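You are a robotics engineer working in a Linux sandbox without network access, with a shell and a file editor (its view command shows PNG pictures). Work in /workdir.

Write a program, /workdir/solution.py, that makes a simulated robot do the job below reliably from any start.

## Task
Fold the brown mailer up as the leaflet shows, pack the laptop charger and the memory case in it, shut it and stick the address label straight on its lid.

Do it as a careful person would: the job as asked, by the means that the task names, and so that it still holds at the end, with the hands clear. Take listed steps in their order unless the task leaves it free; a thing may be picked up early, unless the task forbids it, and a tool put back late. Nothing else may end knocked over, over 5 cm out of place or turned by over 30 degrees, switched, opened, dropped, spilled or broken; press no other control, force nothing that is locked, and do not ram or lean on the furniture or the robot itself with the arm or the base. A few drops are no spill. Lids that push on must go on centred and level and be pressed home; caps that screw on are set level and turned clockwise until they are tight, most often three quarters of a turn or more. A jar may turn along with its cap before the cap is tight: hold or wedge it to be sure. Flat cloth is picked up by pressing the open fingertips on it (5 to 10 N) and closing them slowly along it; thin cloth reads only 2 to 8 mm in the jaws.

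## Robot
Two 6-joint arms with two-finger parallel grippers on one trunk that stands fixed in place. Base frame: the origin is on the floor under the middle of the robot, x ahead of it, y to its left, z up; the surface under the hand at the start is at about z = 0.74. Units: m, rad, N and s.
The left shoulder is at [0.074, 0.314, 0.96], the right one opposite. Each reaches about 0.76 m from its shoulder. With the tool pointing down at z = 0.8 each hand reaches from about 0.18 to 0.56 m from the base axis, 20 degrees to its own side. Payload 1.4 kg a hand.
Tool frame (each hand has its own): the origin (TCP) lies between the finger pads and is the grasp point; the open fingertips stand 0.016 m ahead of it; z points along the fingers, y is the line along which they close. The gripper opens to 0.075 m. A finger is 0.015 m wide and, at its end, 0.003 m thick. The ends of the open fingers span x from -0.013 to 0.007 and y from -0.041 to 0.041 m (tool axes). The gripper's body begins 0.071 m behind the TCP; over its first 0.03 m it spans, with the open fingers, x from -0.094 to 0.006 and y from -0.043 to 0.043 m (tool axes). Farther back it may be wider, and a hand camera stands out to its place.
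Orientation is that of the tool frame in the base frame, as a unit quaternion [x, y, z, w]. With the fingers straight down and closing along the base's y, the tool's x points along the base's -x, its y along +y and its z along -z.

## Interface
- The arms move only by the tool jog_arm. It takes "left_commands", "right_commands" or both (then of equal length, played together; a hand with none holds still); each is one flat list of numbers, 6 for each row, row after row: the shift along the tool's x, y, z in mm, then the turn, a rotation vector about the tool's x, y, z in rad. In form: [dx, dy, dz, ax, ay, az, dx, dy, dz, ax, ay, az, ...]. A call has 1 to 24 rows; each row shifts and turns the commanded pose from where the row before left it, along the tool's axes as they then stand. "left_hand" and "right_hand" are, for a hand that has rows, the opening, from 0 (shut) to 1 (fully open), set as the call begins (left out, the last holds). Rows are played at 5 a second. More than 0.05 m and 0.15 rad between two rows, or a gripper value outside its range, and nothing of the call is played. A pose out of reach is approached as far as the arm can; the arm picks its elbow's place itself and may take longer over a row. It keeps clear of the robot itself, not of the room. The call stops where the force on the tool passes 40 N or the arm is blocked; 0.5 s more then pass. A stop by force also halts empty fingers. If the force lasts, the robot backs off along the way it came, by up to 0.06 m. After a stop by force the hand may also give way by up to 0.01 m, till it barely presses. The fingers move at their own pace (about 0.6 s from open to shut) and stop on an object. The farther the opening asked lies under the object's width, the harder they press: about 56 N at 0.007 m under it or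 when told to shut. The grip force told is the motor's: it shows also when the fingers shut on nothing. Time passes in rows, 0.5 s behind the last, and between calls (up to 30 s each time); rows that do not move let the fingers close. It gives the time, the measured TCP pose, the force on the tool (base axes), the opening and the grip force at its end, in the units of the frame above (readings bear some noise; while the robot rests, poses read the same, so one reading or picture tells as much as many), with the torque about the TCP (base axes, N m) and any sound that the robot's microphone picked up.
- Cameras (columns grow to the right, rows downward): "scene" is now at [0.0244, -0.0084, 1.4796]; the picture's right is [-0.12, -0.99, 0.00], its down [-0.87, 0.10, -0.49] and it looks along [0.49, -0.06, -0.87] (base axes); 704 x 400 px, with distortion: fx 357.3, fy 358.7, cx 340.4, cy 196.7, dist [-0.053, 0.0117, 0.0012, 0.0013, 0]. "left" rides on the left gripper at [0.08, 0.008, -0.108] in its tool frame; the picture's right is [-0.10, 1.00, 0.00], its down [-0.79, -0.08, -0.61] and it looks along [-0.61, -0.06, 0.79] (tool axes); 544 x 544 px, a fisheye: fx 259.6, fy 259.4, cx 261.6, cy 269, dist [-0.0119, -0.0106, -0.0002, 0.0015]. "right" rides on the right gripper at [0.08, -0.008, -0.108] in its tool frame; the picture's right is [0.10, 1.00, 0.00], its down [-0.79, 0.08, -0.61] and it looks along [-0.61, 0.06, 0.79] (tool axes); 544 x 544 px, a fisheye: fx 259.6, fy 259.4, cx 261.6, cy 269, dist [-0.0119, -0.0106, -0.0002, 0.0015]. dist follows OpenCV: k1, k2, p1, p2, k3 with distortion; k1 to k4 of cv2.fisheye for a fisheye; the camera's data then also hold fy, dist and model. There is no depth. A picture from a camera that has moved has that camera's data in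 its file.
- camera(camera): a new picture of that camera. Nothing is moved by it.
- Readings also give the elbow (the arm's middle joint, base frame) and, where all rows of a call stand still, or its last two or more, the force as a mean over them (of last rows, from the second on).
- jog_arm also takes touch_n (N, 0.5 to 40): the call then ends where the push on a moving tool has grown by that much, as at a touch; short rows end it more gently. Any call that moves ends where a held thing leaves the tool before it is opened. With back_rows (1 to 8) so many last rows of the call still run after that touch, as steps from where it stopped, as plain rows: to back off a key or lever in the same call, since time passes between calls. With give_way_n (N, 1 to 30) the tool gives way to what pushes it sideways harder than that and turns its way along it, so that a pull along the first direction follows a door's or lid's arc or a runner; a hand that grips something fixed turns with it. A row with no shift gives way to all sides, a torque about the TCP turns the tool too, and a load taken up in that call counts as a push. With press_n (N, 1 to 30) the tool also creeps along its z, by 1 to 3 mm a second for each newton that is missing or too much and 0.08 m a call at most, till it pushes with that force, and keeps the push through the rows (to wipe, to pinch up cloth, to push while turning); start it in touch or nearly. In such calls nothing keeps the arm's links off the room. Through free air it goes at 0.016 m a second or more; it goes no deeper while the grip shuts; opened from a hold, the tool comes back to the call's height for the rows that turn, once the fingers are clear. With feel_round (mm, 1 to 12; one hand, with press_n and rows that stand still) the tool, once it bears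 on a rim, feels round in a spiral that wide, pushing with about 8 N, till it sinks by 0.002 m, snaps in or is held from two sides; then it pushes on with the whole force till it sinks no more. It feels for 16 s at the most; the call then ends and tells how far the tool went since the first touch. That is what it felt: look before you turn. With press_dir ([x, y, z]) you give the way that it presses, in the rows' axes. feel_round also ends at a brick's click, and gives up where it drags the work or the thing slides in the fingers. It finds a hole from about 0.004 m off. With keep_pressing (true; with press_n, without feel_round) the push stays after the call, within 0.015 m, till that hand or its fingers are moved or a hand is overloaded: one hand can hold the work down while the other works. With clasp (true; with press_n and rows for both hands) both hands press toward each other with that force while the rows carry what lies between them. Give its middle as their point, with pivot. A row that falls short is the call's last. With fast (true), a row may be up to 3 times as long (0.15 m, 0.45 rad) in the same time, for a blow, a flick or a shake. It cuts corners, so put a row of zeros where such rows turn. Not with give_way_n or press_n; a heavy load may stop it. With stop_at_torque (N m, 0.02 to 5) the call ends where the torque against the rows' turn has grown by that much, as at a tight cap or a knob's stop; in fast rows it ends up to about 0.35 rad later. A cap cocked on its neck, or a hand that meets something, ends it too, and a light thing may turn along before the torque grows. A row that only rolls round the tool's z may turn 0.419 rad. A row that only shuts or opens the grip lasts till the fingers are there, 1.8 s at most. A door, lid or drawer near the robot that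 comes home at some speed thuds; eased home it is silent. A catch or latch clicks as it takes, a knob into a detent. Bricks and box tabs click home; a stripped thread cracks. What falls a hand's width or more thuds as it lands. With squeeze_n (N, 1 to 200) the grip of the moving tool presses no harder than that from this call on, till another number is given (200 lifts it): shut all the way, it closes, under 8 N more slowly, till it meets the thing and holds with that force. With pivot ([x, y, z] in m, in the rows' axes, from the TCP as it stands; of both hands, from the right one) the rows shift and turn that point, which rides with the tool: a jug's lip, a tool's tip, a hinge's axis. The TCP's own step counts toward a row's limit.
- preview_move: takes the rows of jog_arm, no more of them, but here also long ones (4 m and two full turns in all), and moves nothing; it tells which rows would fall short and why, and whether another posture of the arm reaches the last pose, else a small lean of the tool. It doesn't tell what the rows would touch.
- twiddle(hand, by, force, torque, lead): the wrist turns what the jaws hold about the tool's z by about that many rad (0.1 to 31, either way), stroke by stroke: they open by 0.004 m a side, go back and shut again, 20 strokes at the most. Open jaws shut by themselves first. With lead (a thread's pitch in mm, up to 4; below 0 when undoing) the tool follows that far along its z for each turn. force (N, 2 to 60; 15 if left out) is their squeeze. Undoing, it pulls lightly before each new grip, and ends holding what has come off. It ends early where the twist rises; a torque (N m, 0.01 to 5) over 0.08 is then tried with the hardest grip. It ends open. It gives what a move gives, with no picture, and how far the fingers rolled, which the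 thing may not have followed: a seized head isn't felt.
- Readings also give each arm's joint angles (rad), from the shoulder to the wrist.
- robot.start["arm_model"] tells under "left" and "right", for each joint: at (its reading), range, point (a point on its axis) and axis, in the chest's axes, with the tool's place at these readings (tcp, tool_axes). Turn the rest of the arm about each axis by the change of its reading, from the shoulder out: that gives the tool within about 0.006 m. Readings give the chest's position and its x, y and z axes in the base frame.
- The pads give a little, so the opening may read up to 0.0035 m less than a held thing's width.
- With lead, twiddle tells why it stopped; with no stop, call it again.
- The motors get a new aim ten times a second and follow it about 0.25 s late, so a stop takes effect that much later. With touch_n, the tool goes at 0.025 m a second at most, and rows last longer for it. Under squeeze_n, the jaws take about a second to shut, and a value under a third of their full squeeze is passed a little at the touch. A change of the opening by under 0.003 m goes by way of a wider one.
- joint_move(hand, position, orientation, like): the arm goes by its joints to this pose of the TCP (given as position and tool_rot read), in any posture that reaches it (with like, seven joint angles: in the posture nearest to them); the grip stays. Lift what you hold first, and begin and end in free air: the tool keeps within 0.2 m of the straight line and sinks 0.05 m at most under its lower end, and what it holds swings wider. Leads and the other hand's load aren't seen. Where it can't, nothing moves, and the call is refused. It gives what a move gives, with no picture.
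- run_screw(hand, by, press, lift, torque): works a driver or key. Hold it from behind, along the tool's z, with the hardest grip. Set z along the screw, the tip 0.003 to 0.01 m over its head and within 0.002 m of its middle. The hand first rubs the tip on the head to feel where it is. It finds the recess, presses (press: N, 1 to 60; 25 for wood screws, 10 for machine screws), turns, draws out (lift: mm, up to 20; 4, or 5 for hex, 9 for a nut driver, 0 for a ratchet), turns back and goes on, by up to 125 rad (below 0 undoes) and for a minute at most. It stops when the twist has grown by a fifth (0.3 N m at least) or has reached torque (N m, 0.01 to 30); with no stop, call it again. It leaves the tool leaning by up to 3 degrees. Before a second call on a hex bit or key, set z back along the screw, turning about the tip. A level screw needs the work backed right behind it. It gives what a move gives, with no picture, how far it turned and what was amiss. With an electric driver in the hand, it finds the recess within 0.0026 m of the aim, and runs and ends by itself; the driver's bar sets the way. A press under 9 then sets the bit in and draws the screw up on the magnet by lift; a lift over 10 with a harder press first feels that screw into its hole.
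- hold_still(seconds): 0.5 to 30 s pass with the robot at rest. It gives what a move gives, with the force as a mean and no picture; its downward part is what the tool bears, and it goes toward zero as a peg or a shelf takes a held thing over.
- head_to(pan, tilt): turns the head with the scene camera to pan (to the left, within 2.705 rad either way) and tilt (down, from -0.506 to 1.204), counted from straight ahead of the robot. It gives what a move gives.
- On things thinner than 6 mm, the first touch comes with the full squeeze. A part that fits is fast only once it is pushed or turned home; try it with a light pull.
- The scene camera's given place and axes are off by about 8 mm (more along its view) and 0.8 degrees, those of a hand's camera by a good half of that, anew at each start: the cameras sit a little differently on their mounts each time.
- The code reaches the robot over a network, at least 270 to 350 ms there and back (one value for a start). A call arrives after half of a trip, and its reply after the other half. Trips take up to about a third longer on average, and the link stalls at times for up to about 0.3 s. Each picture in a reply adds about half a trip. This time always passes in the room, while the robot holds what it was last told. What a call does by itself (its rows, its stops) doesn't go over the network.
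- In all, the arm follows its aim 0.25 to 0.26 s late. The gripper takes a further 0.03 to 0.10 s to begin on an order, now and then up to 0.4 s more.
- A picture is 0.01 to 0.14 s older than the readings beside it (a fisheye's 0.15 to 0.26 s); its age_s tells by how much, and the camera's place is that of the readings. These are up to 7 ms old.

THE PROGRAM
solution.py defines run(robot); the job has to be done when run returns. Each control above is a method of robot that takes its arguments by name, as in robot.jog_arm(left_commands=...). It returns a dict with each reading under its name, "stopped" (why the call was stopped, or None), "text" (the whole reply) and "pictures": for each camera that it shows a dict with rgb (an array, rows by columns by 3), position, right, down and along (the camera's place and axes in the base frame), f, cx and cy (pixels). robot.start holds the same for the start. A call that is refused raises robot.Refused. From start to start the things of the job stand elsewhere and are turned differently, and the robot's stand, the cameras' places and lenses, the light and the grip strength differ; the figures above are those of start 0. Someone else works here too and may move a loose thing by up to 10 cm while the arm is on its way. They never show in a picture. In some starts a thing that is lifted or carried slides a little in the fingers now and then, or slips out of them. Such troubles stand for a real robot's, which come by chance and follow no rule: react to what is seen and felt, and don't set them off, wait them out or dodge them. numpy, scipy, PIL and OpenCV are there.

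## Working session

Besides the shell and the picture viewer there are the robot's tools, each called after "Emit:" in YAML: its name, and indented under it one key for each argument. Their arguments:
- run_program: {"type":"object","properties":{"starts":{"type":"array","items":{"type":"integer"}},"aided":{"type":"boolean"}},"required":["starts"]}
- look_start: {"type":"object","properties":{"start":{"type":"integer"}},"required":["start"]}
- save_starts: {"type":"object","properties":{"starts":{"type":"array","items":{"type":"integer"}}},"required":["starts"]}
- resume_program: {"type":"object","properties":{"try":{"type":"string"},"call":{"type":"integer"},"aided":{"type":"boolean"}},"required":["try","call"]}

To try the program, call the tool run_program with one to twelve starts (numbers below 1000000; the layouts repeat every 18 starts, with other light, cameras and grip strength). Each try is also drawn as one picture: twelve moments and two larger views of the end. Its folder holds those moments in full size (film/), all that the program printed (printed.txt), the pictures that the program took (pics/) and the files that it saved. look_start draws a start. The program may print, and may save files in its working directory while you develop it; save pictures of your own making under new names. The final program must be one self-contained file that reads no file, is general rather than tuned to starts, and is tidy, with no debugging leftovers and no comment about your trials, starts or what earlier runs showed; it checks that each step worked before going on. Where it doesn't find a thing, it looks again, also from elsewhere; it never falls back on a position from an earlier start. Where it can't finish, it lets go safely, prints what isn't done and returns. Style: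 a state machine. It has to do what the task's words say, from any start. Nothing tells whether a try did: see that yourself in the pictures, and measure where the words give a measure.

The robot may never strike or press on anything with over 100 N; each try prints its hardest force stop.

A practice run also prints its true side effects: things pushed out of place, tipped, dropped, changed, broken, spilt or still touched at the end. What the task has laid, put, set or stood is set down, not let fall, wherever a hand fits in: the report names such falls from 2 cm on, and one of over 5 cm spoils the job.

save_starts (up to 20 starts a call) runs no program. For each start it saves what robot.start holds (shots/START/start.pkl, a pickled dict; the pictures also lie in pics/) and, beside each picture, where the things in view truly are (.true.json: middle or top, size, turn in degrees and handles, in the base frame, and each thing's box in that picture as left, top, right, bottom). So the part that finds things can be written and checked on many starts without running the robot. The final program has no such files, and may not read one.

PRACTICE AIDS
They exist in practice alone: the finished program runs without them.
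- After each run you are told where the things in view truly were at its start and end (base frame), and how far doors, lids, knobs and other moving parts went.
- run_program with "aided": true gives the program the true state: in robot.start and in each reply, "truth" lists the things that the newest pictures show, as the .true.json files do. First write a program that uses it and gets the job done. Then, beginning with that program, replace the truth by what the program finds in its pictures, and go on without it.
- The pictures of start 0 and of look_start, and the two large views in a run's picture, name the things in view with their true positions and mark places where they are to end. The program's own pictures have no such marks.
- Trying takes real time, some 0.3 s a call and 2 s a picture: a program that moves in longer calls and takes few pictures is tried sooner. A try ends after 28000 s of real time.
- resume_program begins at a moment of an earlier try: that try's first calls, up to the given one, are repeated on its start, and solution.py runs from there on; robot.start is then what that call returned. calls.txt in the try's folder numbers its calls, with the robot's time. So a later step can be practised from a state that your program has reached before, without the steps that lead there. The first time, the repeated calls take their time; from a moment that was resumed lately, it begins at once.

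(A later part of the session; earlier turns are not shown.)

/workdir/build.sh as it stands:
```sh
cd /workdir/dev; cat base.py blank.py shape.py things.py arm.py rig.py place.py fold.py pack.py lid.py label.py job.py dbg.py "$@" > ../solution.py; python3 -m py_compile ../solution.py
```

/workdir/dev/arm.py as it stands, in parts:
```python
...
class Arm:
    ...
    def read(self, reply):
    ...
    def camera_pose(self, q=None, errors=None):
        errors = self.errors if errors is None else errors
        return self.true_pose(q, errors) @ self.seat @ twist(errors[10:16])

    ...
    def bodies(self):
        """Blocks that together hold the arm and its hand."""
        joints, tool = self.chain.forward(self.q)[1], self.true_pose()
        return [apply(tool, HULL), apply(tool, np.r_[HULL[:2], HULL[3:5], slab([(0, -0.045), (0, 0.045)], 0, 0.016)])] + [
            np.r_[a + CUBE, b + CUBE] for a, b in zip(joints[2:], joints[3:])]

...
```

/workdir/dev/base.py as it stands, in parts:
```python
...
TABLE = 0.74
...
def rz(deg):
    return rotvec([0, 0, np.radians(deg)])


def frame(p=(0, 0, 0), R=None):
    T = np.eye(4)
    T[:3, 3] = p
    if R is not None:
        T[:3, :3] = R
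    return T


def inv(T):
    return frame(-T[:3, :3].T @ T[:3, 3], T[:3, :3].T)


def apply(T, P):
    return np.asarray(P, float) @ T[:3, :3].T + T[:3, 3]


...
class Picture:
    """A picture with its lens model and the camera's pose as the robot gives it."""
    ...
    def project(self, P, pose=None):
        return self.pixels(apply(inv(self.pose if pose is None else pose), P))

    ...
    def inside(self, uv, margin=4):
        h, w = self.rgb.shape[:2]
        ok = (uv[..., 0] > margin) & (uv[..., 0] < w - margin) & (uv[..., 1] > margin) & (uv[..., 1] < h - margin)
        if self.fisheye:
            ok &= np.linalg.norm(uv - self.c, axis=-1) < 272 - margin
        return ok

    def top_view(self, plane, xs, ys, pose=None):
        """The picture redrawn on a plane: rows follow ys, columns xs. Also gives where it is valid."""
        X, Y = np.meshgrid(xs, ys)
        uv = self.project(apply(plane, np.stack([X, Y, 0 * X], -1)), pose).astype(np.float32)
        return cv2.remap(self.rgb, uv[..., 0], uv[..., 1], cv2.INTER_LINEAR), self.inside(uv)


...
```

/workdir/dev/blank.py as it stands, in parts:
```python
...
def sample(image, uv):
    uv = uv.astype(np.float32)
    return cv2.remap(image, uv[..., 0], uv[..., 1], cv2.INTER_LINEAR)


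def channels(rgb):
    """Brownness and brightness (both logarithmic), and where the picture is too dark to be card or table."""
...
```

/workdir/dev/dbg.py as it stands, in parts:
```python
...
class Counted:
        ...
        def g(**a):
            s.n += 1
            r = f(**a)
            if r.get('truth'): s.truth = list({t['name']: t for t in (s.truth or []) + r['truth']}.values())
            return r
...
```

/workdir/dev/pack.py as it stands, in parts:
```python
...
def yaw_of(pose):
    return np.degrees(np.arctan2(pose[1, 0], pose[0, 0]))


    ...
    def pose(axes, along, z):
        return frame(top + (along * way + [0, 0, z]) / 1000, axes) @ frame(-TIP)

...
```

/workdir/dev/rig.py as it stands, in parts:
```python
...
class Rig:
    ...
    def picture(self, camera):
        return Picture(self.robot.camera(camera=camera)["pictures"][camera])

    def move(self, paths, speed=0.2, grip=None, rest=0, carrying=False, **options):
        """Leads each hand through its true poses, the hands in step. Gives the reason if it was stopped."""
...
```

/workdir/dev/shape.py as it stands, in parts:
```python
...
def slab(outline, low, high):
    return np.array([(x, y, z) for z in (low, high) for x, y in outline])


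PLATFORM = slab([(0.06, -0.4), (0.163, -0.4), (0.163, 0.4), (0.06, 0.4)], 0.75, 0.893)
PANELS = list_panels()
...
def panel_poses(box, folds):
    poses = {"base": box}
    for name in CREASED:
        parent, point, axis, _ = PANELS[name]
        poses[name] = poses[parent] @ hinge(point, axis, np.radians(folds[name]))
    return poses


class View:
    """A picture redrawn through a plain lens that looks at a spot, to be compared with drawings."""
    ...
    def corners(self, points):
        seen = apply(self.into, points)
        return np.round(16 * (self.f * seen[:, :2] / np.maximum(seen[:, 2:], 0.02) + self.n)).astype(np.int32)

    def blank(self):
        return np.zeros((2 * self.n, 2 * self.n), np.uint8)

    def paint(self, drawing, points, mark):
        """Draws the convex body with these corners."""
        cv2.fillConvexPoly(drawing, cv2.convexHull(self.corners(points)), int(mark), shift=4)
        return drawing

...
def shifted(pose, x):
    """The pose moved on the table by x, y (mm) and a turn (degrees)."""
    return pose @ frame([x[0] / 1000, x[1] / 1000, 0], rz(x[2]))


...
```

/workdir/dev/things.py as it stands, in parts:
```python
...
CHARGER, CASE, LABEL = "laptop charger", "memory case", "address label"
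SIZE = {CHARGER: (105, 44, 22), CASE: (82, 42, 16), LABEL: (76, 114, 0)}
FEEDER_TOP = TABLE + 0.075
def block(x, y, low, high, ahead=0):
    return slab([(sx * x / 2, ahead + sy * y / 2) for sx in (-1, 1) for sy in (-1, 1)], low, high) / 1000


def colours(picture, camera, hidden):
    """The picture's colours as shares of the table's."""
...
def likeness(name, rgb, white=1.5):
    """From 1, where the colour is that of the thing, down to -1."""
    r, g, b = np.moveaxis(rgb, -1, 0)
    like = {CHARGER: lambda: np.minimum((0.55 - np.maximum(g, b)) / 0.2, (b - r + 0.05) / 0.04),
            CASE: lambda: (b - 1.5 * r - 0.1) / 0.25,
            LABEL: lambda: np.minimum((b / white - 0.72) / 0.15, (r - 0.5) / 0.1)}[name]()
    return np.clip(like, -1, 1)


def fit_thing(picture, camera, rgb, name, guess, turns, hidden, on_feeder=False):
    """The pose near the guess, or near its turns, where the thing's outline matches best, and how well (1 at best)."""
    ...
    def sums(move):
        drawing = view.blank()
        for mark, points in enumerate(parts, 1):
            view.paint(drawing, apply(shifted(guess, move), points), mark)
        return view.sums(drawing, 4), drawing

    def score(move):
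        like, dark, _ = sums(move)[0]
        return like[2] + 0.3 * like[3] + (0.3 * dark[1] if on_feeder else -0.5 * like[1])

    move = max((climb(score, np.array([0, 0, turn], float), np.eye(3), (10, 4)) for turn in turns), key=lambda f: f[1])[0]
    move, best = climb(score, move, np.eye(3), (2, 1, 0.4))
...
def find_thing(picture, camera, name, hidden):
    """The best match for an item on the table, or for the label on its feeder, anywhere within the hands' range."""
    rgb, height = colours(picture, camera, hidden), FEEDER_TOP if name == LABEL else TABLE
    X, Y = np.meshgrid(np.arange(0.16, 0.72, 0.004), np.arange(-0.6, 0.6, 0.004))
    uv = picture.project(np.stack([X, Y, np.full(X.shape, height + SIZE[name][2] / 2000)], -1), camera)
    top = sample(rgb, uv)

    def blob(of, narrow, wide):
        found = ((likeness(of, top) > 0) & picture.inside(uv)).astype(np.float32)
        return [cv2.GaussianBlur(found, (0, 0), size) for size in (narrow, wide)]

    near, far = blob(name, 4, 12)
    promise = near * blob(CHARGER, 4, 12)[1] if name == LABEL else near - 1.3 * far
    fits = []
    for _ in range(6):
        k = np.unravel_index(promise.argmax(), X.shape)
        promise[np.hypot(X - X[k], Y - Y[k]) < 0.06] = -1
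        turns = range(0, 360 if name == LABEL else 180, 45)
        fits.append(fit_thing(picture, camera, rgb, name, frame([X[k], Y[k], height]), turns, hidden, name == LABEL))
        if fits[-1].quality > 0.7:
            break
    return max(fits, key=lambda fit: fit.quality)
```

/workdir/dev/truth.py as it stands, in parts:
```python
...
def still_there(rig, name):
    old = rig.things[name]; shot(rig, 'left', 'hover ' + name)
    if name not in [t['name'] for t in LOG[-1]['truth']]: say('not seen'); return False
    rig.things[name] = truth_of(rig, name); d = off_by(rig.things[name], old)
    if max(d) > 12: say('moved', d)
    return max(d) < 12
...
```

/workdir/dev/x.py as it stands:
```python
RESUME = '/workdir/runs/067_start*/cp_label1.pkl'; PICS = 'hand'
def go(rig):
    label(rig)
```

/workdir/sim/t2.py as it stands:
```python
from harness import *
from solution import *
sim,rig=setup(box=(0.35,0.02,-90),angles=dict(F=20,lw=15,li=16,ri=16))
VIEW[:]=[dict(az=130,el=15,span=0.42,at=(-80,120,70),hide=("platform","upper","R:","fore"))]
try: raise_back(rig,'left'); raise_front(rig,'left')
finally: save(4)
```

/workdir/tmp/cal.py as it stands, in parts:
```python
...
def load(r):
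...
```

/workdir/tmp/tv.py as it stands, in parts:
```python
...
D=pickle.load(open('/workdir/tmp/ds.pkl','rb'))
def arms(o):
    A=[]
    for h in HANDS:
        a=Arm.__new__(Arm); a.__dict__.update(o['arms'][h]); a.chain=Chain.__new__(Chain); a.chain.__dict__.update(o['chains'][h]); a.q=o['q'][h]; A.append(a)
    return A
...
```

```bash
cd /workdir; cat tmp/tv.py; cat tmp/t2.py; python3 - <<'E'
import json,glob
for s in range(18):
    T=json.load(open(glob.glob(f'shots/{s}/pics/*scene.true.json')[0]))
    T=T if isinstance(T,list) else T.get('things',T)
    o=''
    for t in T:
        if not t['name'].startswith('brown mailer '): o+=f" {t['name'][:12]}({t['centre'][0]:.2f},{t['centre'][1]:.2f},{t.get('yaw',0):.0f})"
    print(s,o)
E
```

```text
import sys,pickle,time,os; sys.path.insert(0,'/workdir'); os.environ['OMP_NUM_THREADS']='1'; os.environ['OPENBLAS_NUM_THREADS']='1'
import solution as S
from solution import *
cv2.setNumThreads(1)
from multiprocessing import Pool
D=pickle.load(open('/workdir/tmp/ds.pkl','rb'))
def arms(o):
    A=[]
    for h in HANDS:
        a=Arm.__new__(Arm); a.__dict__.update(o['arms'][h]); a.chain=Chain.__new__(Chain); a.chain.__dict__.update(o['chains'][h]); a.q=o['q'][h]; A.append(a)
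    return A
def expect(o,p):
    s=o['state']; f=p['folds']; h='l' if f['lo']<82 else 'r'
    return {'nick_strips':dict(li=(0,40)) if f['li']<9 else dict(ri=(0,40)),'nick_wing':dict(lw=(0,45)),'nick_front':dict(F=(0,45)),'back_wall':dict(B=(0,95),L=(-22,8)),'front_wall':dict(F=(0,95)),
      'ears':{h+'fe':(0,98),h+'be':(0,98)},'side_wall':{h+'o':(0,90),h+'t':(0,84),h+'i':(0,102)},'left_wing':dict(lw=(0,97),L=(-20,10)),'right_wing':dict(rw=(0,97),L=(-20,10)),'flap':dict(T=(0,56),L=(-14,1)),'shut':dict(L=(-10,92),T=(20,90))}.get(s,{})
def one(i):
    o,p=D[i],D[i-1]; t=time.process_time()
    P=Picture(o['pic']); hid=[b for a in arms(o) for b in a.bodies()]
    box,folds,_,q=fit_mailer(P,o['cam'],shifted(p['box'],[3,-3,1]) if np.linalg.norm((p['box']-o['box'])[:3,3])<0.06 else shifted(o['box'],[15,-15,5]),p['folds'],{**leeway(p['folds']),**expect(o,p)},hid+[PLATFORM])
    return i,box,folds,q,time.process_time()-t
def overlay(i,box,folds):
    o=D[i]; P=Picture(o['pic']); v=View(P,o['cam'],apply(o['box'],[0,0.05,0.04]),0.24,0.001,[PLATFORM]+[b for a in arms(o) for b in a.bodies()]); im=sample(P.rgb,v.uv)
    im=np.clip(im*(200/np.percentile(im,80)),0,255).astype(np.uint8); im[~v.shown]//=2
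    d=draw_mailer(v,box,folds)[0]; d=np.where(d>len(PANELS),d-len(PANELS),d)
    e=(d!=np.roll(d,1,0))|(d!=np.roll(d,1,1)); im[e]=(0,60,255)
    return cv2.putText(im,f"{i} {o['run']} {o['n']}",(5,20),0,0.6,(255,0,0),2)
if __name__=='__main__':
    if sys.argv[1]=='show':
        R=pickle.load(open('/workdir/tmp/res.pkl','rb')); ids=[int(a) for a in sys.argv[2:]]
        ims=[overlay(abs(i),*((R[i][1:3]) if i>0 else (D[-i]['box'],D[-i]['folds']))) for i in ids]; ims+=[ims[0]*0]*(-len(ims)%4)
        cv2.imwrite('/workdir/tmp/a.png',np.vstack([np.hstack(ims[i:i+4]) for i in range(0,len(ims),4)])[...,::-1]); sys.exit()
    ids=[i for i in range(1,len(D)) if D[i]['run']==D[i-1]['run'] and re.search(sys.argv[1],D[i]['state']) and abs(yaw_of(D[i]['box'])+90)<25][::int(sys.argv[2])]
    for a in sys.argv[3:]: k,v=a.split('='); setattr(S,k,float(v))
    R={r[0]:r for r in Pool(2).map(one,ids)}; pickle.dump(R,open('/workdir/tmp/res.pkl','wb'))
    by={}
    for i,box,folds,q,t in R.values():
        o=D[i]; d=inv(o['box'])@box; e=np.r_[d[:2,3]*1000,yaw_of(d)]; fe={k:folds[k]-o['folds'][k] for k in CREASED if k in o['fresh'] and folds[k]!=D[i-1]['folds'][k] or k in expect(o,D[i-1])}
        by.setdefault(o['state'],[]).append((e,fe,q,t))
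        bad={k:f"{folds[k]:.0f}/{o['folds'][k]:.0f}" for k,v in fe.items() if abs(v)>(7 if k in 'FBL' else 14)}
        if bad or np.abs(e).max()>3: print('  BAD',f"B{folds['B']:.0f}",i,o['run'],o['n'],o['state'],e,bad,round(q,2))
    for s,L in by.items():
        E=np.array([l[0] for l in L]); ks=[k for k in CREASED if sum(k in l[1] for l in L)>1]
        print(f"{s:11s}{len(L):3d}",np.median(E,0),E.std(0),f"q{min(l[2] for l in L):.2f} t{np.mean([l[3] for l in L]):.1f}",' '.join(f"{k}{np.median(v):+.0f}±{np.std(v):.0f}" for k in ks for v in [[l[1][k] for l in L if k in l[1]]]))
from tv import *
for i in [i for i,o in enumerate(D) if o['state'] in('shut','label')]:
    o=D[i]; P=Picture(o['pic']); hid=[b for a in arms(o) for b in a.bodies()]+[PLATFORM]; f=o['folds']; s=''
    for r in (dict(B=(89,92),L=(88,92),T=(86,90)),dict(L=(-10,78),T=(20,90))):
        F=fit_mailer(P,o['cam'],shifted(o['box'],[2,2,1]),f,{**leeway(f),**r},hid); d=inv(o['box'])@F.pose
        s+=f"  {F.score:7.0f} q{F.quality:.2f} B{F.folds['B']:.0f} L{F.folds['L']:.0f} T{F.folds['T']:.0f} {d[:2,3]*1000}"
    print(i,o['state'],f['B'],f['L'],'L' in o['fresh'],f['T'],s)
0  brown mailer(0.36,0.09,-102) laptop charg(0.41,0.35,-169) memory case(0.59,0.28,-109) address labe(0.58,-0.36,-89) yellow plug(0.27,0.62,-90) red plug(0.27,0.52,-90) orange plug(0.27,0.68,-90) yellow lead(0.42,0.62,0) red lead(0.42,0.52,0)
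1  brown mailer(0.35,-0.06,-86) laptop charg(0.44,0.37,-114) memory case(0.44,0.19,-78) address labe(0.53,-0.38,-54)
2  brown mailer(0.37,0.09,-96) laptop charg(0.58,0.26,10) memory case(0.34,0.43,150) address labe(0.47,-0.35,-107)
3  brown mailer(0.32,-0.01,-95) laptop charg(0.43,0.32,170) memory case(0.58,0.23,-113) address labe(0.46,-0.39,-114) red plug(0.27,0.52,-90) yellow plug(0.27,0.62,-90) red lead(0.42,0.52,0) orange plug(0.27,0.68,-90)
4  brown mailer(0.29,-0.08,-70) laptop charg(0.30,0.23,104) memory case(0.45,0.22,-92) address labe(0.38,-0.42,-112)
5  brown mailer(0.31,0.06,-111) laptop charg(0.48,0.30,129) memory case(0.30,0.44,133) address labe(0.53,-0.37,-65)
6  brown mailer(0.33,0.01,-59) laptop charg(0.32,0.41,-98) memory case(0.51,0.41,-2) address labe(0.46,-0.28,-122)
7  brown mailer(0.31,-0.12,-119) laptop charg(0.41,0.26,109) memory case(0.30,0.26,20) address labe(0.32,-0.48,-105)
8  brown mailer(0.37,-0.10,-117) laptop charg(0.42,0.24,-92) memory case(0.61,0.10,-122) address labe(0.53,-0.45,-59)
9  brown mailer(0.33,-0.03,-98) laptop charg(0.20,0.21,-81) memory case(0.34,0.34,-9) address labe(0.42,-0.38,-112)
10  brown mailer(0.31,0.05,-92) laptop charg(0.32,0.35,79) memory case(0.61,0.36,-148) address labe(0.52,-0.25,-73)
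11  brown mailer(0.39,-0.08,-67) laptop charg(0.47,0.32,36) memory case(0.60,0.17,61) address labe(0.53,-0.43,-108)
12  brown mailer(0.33,-0.12,-83) laptop charg(0.37,0.22,43) memory case(0.61,0.17,120) address labe(0.41,-0.42,-85)
13  brown mailer(0.39,0.05,-77) laptop charg(0.37,0.41,101) memory case(0.53,0.32,-70) address labe(0.54,-0.32,-64) red plug(0.32,0.56,-90) yellow plug(0.32,0.68,-90)
14  brown mailer(0.35,-0.07,-61) laptop charg(0.40,0.31,65) memory case(0.55,0.22,-37) address labe(0.45,-0.39,-107)
15  brown mailer(0.35,-0.09,-104) laptop charg(0.34,0.27,-154) memory case(0.30,0.36,176) address labe(0.42,-0.43,-72)
16  brown mailer(0.33,-0.02,-93) laptop charg(0.29,0.35,-82) memory case(0.49,0.33,-21) address labe(0.48,-0.29,-76) new keyboard(0.41,-0.56,0) retaining ca(0.43,-0.70,-90) label feeder(0.50,-0.28,-76) steel bracke(0.47,-0.71,-90) retaining ca(0.52,-0.70,-90)
17  brown mailer(0.36,-0.06,-108) laptop charg(0.62,0.20,-58) memory case(0.37,0.27,-109) address labe(0.50,-0.39,-64)
```

```bash
cd /workdir/tmp; cat > t8.py <<'E'
from tv import *
ids=[i for i,o in enumerate(D) if o['state']=='survey']
ims=[]
for i in ids[:12]:
    o=D[i]; P=Picture(o['pic']); ims.append(cv2.resize(P.rgb[40:400,60:640],None,fx=0.85,fy=0.85,interpolation=cv2.INTER_AREA))
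    cv2.putText(ims[-1],f"{i} {o['run']}",(5,20),0,0.6,(255,0,0),2)
ims+=[ims[0]*0]*(-len(ims)%3)
cv2.imwrite('a.png',np.vstack([np.hstack(ims[i:i+3]) for i in range(0,len(ims),3)])[...,::-1])
print(len(ids))
E
python3 t8.py
```

```text
15
```

View /workdir/tmp/a.png

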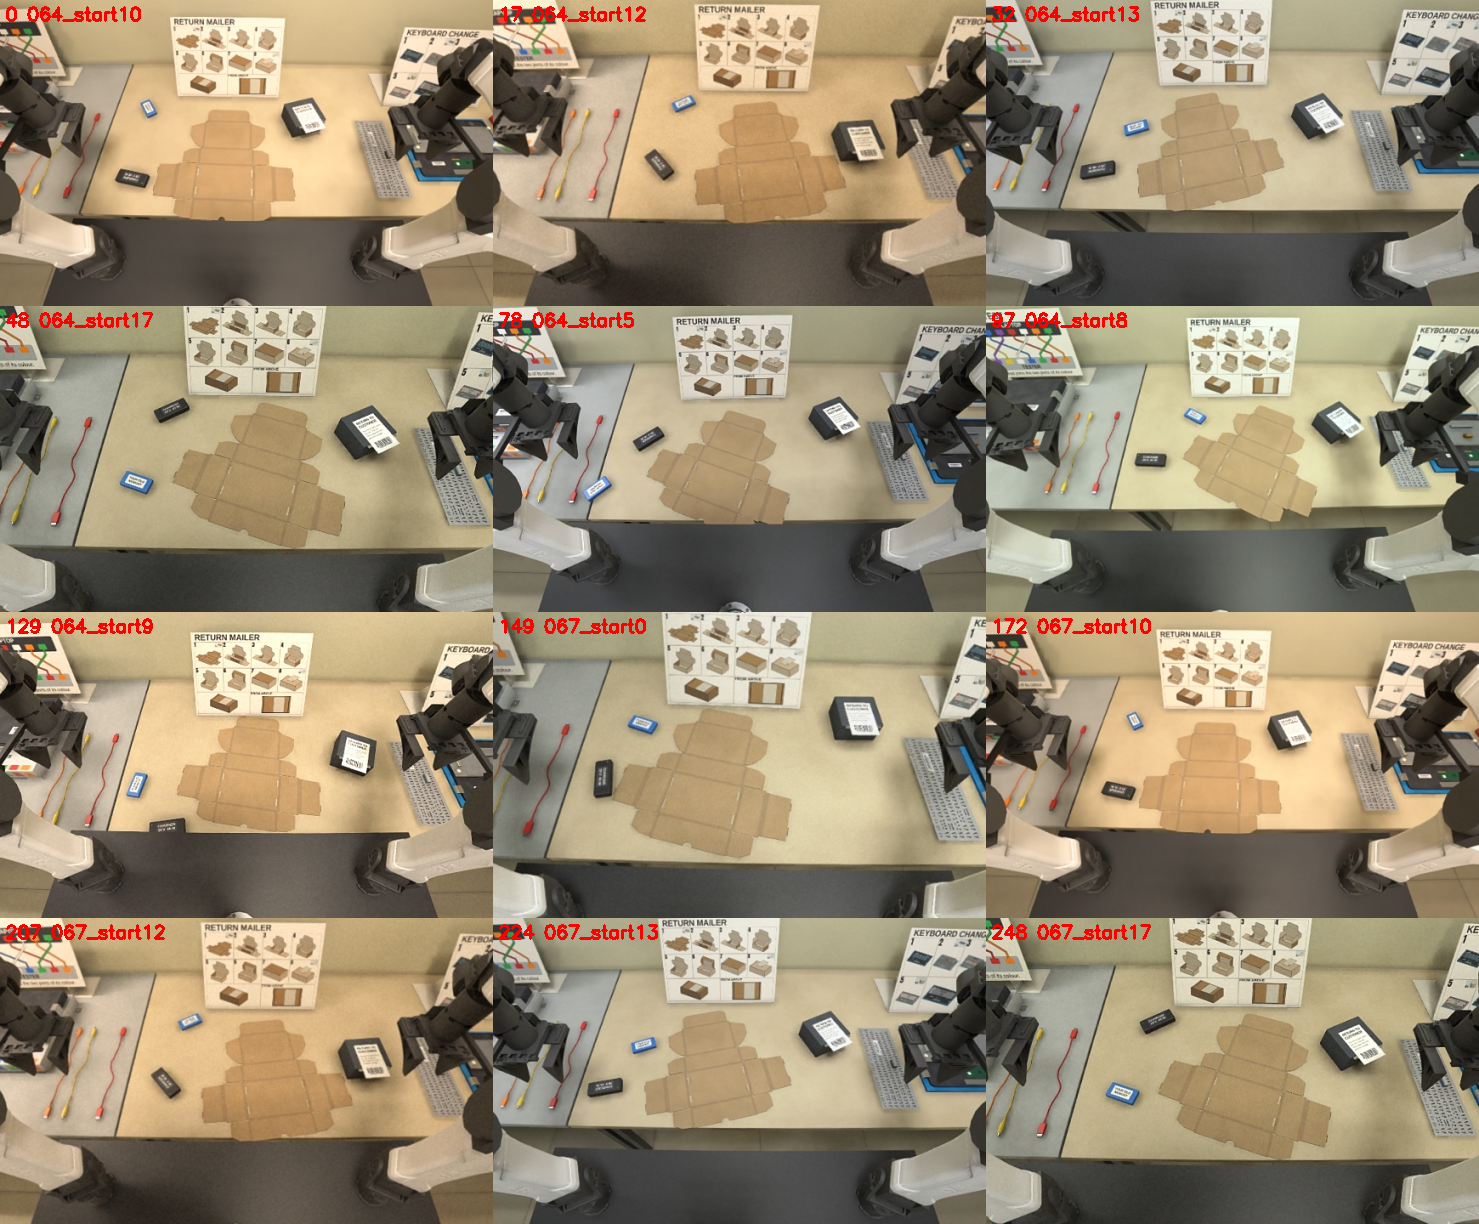

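```bash
cd /workdir/tmp; cat > t8.py <<'E'
from tv import *
ids=[0,17,48,78,97,149]+[i for i,o in enumerate(D) if o['state']=='left_wing' and D[i-1]['state']=='pack'][:0]+[i for i,o in enumerate(D) if o['state']=='pack' and D[i+1]['state']=='left_wing'][:4]
rows=[]
for name in SIZE:
    a=[];b=[]
    for i in ids:
        o=D[i]; P=Picture(o['pic']); hid=[b for a in arms(o) for b in a.bodies()]+[PLATFORM]; t=o['T'].get(name)
        if t is None: a.append(np.zeros((160,160,3),np.uint8)); b.append(a[-1]); continue
        rgb=colours(P,o['cam'],hid); g=frame([*t['centre'][:2],FEEDER_TOP if name==LABEL else TABLE],rz(t['yaw']))
        v=View(P,o['cam'],g[:3,3],0.08,0.001,hid); s=sample(rgb,v.uv)
        a.append(np.clip(s*170,0,255).astype(np.uint8)); L=likeness(name,s,max(1.15,np.percentile(s[60:100,60:100,2],85)))
        im=np.dstack([(L*127+128).astype(np.uint8)]*3); d=v.paint(v.blank(),apply(g,block(*SIZE[name][:2],0,SIZE[name][2])),1); im[(d!=np.roll(d,1,0))|(d!=np.roll(d,1,1))]=(255,0,0); b.append(im)
        if name!=LABEL: print(name[:4],np.percentile(s[d>0],[20,50],axis=0).round(2).tolist())
    rows+=[np.hstack(a),np.hstack(b)]
cv2.imwrite('a.png',np.vstack(rows)[...,::-1])
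E
python3 t8.py | sed -E 's/([0-9]\.[0-9]{2})[0-9]+/\1/g'
```

```text
lapt [[0.27, 0.28, 0.32], [0.34, 0.36, 0.4]]
lapt [[0.36, 0.38, 0.43], [0.42, 0.43, 0.49]]
lapt [[0.26, 0.27, 0.29], [0.32, 0.34, 0.39]]
lapt [[0.29, 0.31, 0.34], [0.36, 0.38, 0.45]]
lapt [[0.31, 0.33, 0.37], [0.38, 0.39, 0.45]]
lapt [[0.24, 0.26, 0.3], [0.3, 0.31, 0.36]]
lapt [[0.29, 0.3, 0.33], [0.31, 0.32, 0.38]]
lapt [[0.27, 0.28, 0.31], [0.32, 0.35, 0.43]]
lapt [[0.28, 0.29, 0.33], [0.33, 0.36, 0.43]]
memo [[0.44, 0.62, 0.93], [0.59, 0.72, 1.11]]
memo [[0.39, 0.59, 0.8], [0.63, 0.75, 1.17]]
memo [[0.37, 0.62, 0.89], [0.54, 0.7, 1.21]]
memo [[0.47, 0.62, 0.94], [0.72, 0.9, 1.31]]
memo [[0.39, 0.6, 0.87], [0.64, 0.76, 1.15]]
memo [[0.3, 0.52, 0.77], [0.53, 0.66, 1.06]]
memo [[0.34, 0.45, 0.66], [0.51, 0.65, 0.98]]
memo [[0.31, 0.4, 0.59], [0.44, 0.55, 0.9]]
memo [[0.35, 0.43, 0.59], [0.47, 0.6, 0.94]]
```

View /workdir/tmp/a.png

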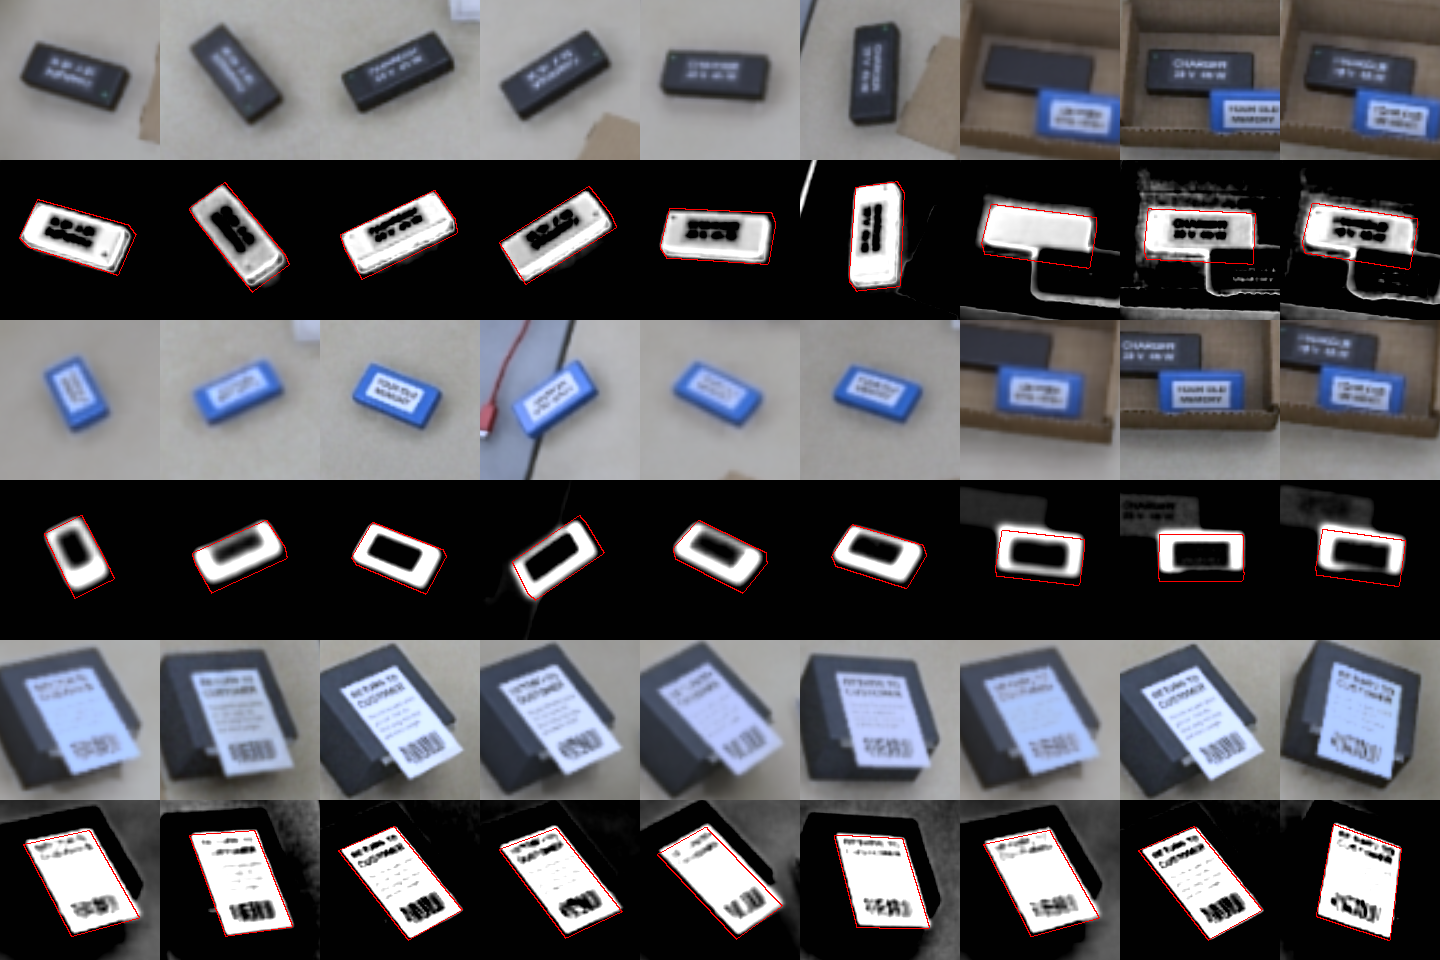

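```bash
cd /workdir; python3 - <<'E'
s=open('dev/things.py').read()
s=s.replace("np.minimum((0.55 - np.maximum(g, b)) / 0.2, (b - r + 0.05) / 0.04)","np.minimum((0.64 - np.maximum(g, b)) / 0.15, (b - r + 0.03) / 0.04)")
s=s.replace("(b - 1.5 * r - 0.1) / 0.25","(b - 1.35 * r - 0.1) / 0.15")
s=s.replace("np.minimum((b / white - 0.72) / 0.15, (r - 0.5) / 0.1)","np.minimum((b / white - 0.68) / 0.12, (r - 0.5) / 0.1)")
s=s.replace("""    def score(move):
        like, dark, _ = sums(move)[0]
""","""    def score(move):
        if np.hypot(*move[:2]) > 65:
            return -np.inf
        like, dark, _ = sums(move)[0]
""")
s=s.replace("""    \"\"\"The best match for an item on the table, or for the label on its feeder, anywhere within the hands' range.\"\"\"
""","""    \"\"\"The best match for an item within the left hand's range, or for the label on its feeder within the right one's.\"\"\"
""")
s=s.replace("np.arange(-0.6, 0.6, 0.004))","np.arange(-0.15, 0.58, 0.004) * (-1 if name == LABEL else 1))")
s=s.replace("if fits[-1].quality > 0.7:","if fits[-1].quality > 0.6:")
s=s.replace("""    top = sample(rgb, uv)

    def blob(of, narrow, wide):
        found = ((likeness(of, top) > 0) & picture.inside(uv)).astype(np.float32)
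""","""    top, shown = sample(rgb, uv), picture.inside(uv)
    view = View(picture, camera, np.array([X.mean(), Y.mean(), height]), 0.7, 0.005, hidden)
    shown &= sample(view.shown.astype(np.float32), view.corners(np.c_[X.ravel(), Y.ravel(), np.full(X.size, height)]).reshape(*X.shape, 2) / 16) > 0.5

    def blob(of, narrow, wide):
        found = ((likeness(of, top) > 0) & shown).astype(np.float32)
""")
open('dev/things.py','w').write(s)
E
./build.sh truth.py x.py; cd tmp; cat > t3.py <<'E'
from tv import *
def go(i):
    o=D[i]; P=Picture(o['pic']); hid=[b for a in arms(o) for b in a.bodies()]+[PLATFORM]; R=[]
    if o['folds']['F']>60: hid.append(apply(panel_poses(o['box'],o['folds'])['F'],PANELS['F'][3]))
    for name in SIZE:
        t=o['T'].get(name)
        if t is None or name==LABEL and o['state'] not in ('survey','pack'): continue
        t0=time.process_time(); F=find_thing(P,o['cam'],name,hid)
        d=inv(frame(t['centre'],rz(t['yaw'])))@F.pose; a=yaw_of(d); a=a if name==LABEL else (a+90)%180-90
        R.append((i,name,np.r_[(F.pose[:2,3]-t['centre'][:2])*1000,a],F.quality,time.process_time()-t0,t['centre']))
    return R
ids=[i for i,o in enumerate(D) if o['state'] in('survey','lay_ready','pack','learn_hands')][::int(sys.argv[1])]
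R=sum(Pool(2).map(go,ids),[])
for name in SIZE:
    L=[r for r in R if r[1]==name]; G=[r for r in L if np.abs(r[2]).max()<6 and r[3]>0.5]
    for r in [r for r in L if not any(r is g for g in G)][:10]: print('  BAD',r[0],D[r[0]]['run'],D[r[0]]['state'],name[:4],r[2],round(r[3],2),r[5])
    E=np.array([r[2] for r in G]); print(name,len(G),'of',len(L),E.mean(0),E.std(0),'q',np.percentile([r[3]*100 for r in G],[0,10,50]),'t',np.mean([r[4] for r in L]))
E
time python3 t3.py 2
```

```text
  BAD 36 064_start13 lay_ready lapt [-58.8 110.   -1. ] 0.5 [0.276, 0.312, 0.751]
  BAD 103 064_start8 lay_ready lapt [ -56.2 -107.     0. ] 0.38 [0.273, 0.311, 0.751]
  BAD 117 064_start8 pack lapt [-55. 122.   2.] 0.4 [0.273, 0.311, 0.751]
  BAD 196 067_start10 pack lapt [ 19. 442. -71.] 0.43 [0.394, 0.083, 0.754]
  BAD 229 067_start13 lay_ready lapt [-65. 105.  -1.] 0.51 [0.283, 0.314, 0.751]
  BAD 302 067_start8 lay_ready lapt [ -63.  -111.2    0.6] 0.4 [0.28, 0.31, 0.751]
  BAD 339 067_start9 pack lapt [ 5.  1. -1.] 0.34 [0.389, 0.038, 0.754]
laptop charger 61 of 68 [-0.6  0.6 -0.3] [2.  1.2 0.8] q [50.5 58.1 66.1] t 0.1334962648676471
  BAD 119 064_start8 pack memo [ 1.  1. -1.] 0.29 [0.389, -0.039, 0.748]
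  BAD 196 067_start10 pack memo [ 6.6  0.2 -0.6] 0.69 [0.347, 0.04, 0.761]
  BAD 339 067_start9 pack memo [ 6.  -0.6 -3. ] 0.63 [0.341, 0.001, 0.761]
memory case 65 of 68 [1.6 2.4 0.1] [1.8 0.9 0.9] q [54.2 61.5 70.4] t 0.06256590197058824
address label 28 of 28 [ 2.4 -2.4  0.2] [1.7 0.9 0.4] q [59.2 64.8 81.8] t 0.1285811368571428
real	0m9.328s
user	0m16.046s
sys	0m1.588s
```

```bash
cd /workdir/tmp; cat > t8.py <<'E'
from tv import *
a=[]
for i in map(int,sys.argv[1:]):
    o=D[i]; P=Picture(o['pic']); hid=[b for a_ in arms(o) for b in a_.bodies()]+[PLATFORM]
    if o['folds']['F']>60: hid.append(apply(panel_poses(o['box'],o['folds'])['F'],PANELS['F'][3]))
    t=o['T'][CHARGER]; rgb=colours(P,o['cam'],hid); g=frame([*t['centre'][:2],TABLE],rz(t['yaw']))
    v=View(P,o['cam'],g[:3,3],0.19,0.001,hid); s=np.clip(sample(rgb,v.uv)*170,0,255).astype(np.uint8); s[~v.shown,0]//=2
    for n in (CHARGER,CASE):
        F=find_thing(P,o['cam'],n,hid); d=v.paint(v.blank(),apply(F.pose,block(*SIZE[n][:2],0,SIZE[n][2])),1); s[(d!=np.roll(d,1,0))|(d!=np.roll(d,1,1))]=(255,0,0)
    a.append(s)
a+=[a[0]*0]*(-len(a)%4)
cv2.imwrite('a.png',np.vstack([np.hstack(a[i:i+4]) for i in range(0,len(a),4)])[...,::-1])
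E
python3 t8.py 36 103 117 196 229 339 119 129
```

```text
(no output)
```

View /workdir/tmp/a.png

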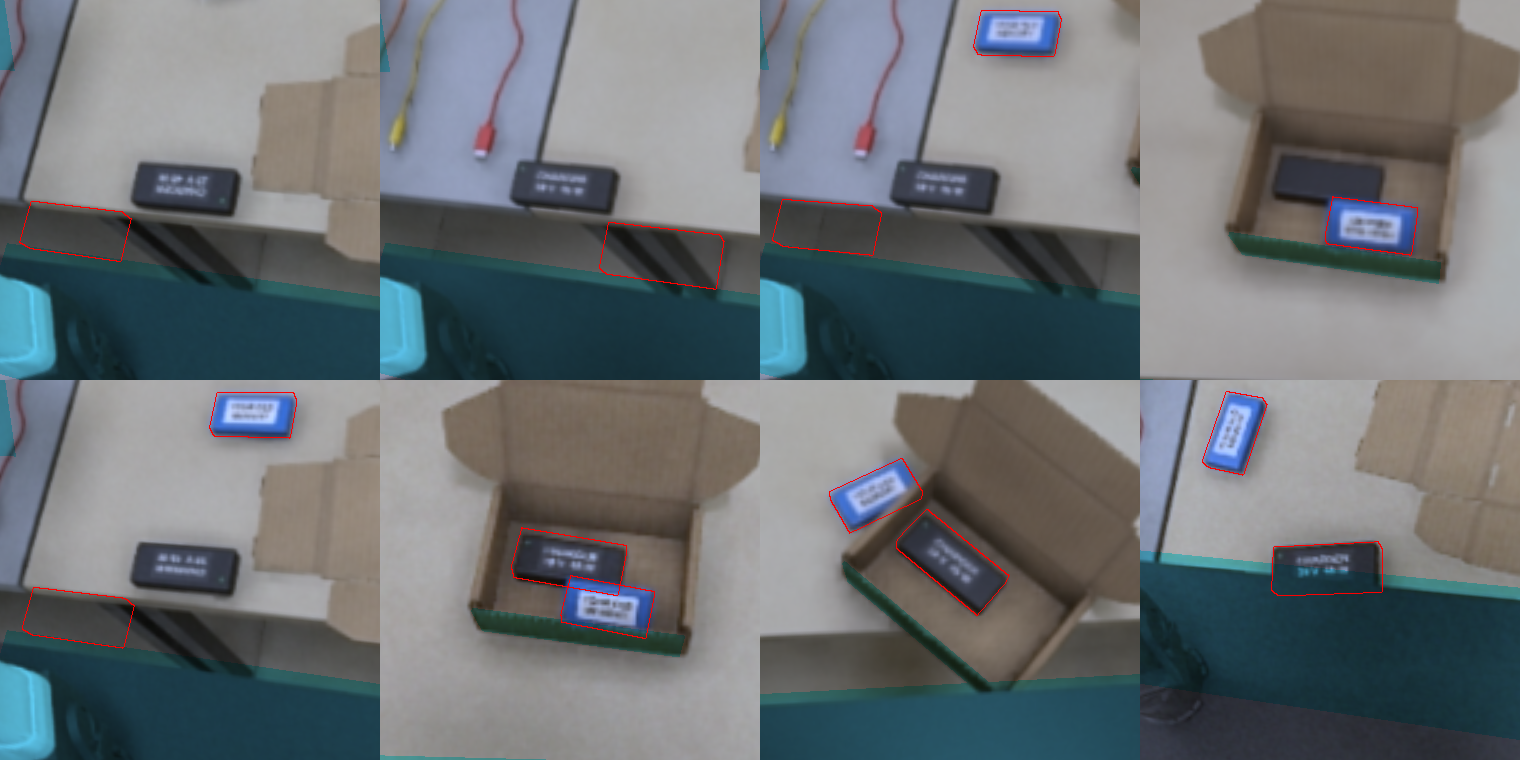

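```bash
cd /workdir; cat >> dev/things.py <<'E'


def floor_before(picture, camera):
    """The strip between the robot and where the table comes into view."""
    xs = np.arange(0.16, 0.3, 0.002)
    view = picture.top_view(frame([0, 0, TABLE]), xs, np.arange(-0.3, 0.3, 0.004), camera)[0]
    edge = xs[np.median(np.diff(channels(view)[1], axis=1), axis=0).argmax()] + 0.003
    return slab([(0.1, -0.7), (edge, -0.7), (edge, 0.7), (0.1, 0.7)], TABLE, TABLE)
E
./build.sh truth.py x.py; cd tmp; python3 - <<'E'
s=open('t3.py').read()
s=s.replace("    for name in SIZE:\n        t=o","    hid.append(floor_before(Picture(D[max(k for k in range(i+1) if D[k]['state']=='survey')]['pic']),o['cam']))\n    for name in (CASE,CHARGER,LABEL):\n        t=o")
s=s.replace("        d=inv(frame(t","        hid.append(apply(F.pose,block(*SIZE[name][:2],0,SIZE[name][2])))\n        d=inv(frame(t")
open('t3.py','w').write(s)
E
python3 t3.py 1
cat > t9.py <<'E'
from tv import *
import glob
R=[];ims=[]
for f in sorted(glob.glob('../runs/06[47]_*/log.pkl')):
    d=pickle.load(open(f,'rb')); st=d['state']
    for e in d['log']:
        if not e['tag'].startswith('hover'): continue
        name=e['tag'][6:]; T={t['name']:t for t in e['truth']}
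        A=arms(dict(arms=st['arms'],chains=st['chains'],q=e['q'])); P=Picture(e['pic']); cam=A[0].camera_pose()
        if name not in T: print('not seen',f); continue
        t=T[name]; g=st['rig']['off']@frame([*t['centre'][:2],TABLE],rz(t['yaw']))
        hid=[PLATFORM]+A[1].bodies()
        F=fit_thing(P,cam,colours(P,cam,hid),name,shifted(g,[3,-3,2]),[0],hid); dd=inv(g)@F.pose
        R.append(np.r_[dd[:2,3]*1000,yaw_of(dd),F.quality*100])
        if len(ims)<8 and (F.quality<0.55 or len(R)%12==0):
            im=P.rgb.copy(); uv=P.project(apply(F.pose,block(*SIZE[name][:2],SIZE[name][2],SIZE[name][2]))[[0,1,3,2]],cam); cv2.polylines(im,[uv.astype(np.int32)],True,(255,0,0)); ims.append(cv2.putText(cv2.resize(im,(380,380)),f"{F.quality:.2f}",(5,20),0,0.6,(255,0,0),2))
R=np.array(R); print(len(R),R.mean(0),R.std(0),np.abs(R).max(0),np.sort(R[:,3])[:8])
ims+=[ims[0]*0]*(-len(ims)%4); cv2.imwrite('a.png',np.vstack([np.hstack(ims[i:i+4]) for i in range(0,len(ims),4)])[...,::-1])
E
python3 t9.py
```

```text
  BAD 195 067_start10 pack lapt [9.6 3.  0.6] 0.47 [0.394, 0.086, 0.754]
  BAD 196 067_start10 pack lapt [ 6.   3.4 -4. ] 0.52 [0.394, 0.083, 0.754]
  BAD 338 067_start9 pack lapt [ 5.   3.  -0.4] 0.42 [0.391, 0.044, 0.754]
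laptop charger 132 of 135 [-0.7  0.7 -0.4] [2.  1.2 0.9] q [51.9 59.  67.1] t 0.11297198845925925
  BAD 119 064_start8 pack memo [ 1.  1. -1.] 0.29 [0.389, -0.039, 0.748]
  BAD 196 067_start10 pack memo [ 6.6  0.2 -0.6] 0.69 [0.347, 0.04, 0.761]
  BAD 339 067_start9 pack memo [ 6.  -0.6 -3. ] 0.63 [0.341, 0.001, 0.761]
memory case 132 of 135 [1.7 2.3 0.1] [1.8 1.  0.9] q [54.2 61.  70.4] t 0.06478380028888887
address label 52 of 52 [ 2.3 -2.4  0.2] [1.8 0.8 0.4] q [58.9 64.2 81.8] t 0.13517510313461542
68 [ 1.5 -0.1  0.3 73.6] [11.6  1.8  2.5 29. ] [ 67.8   9.2  20.  100. ] [-100.   -60.4   37.9   38.4   44.5   55.9   58.7   61.8]
```

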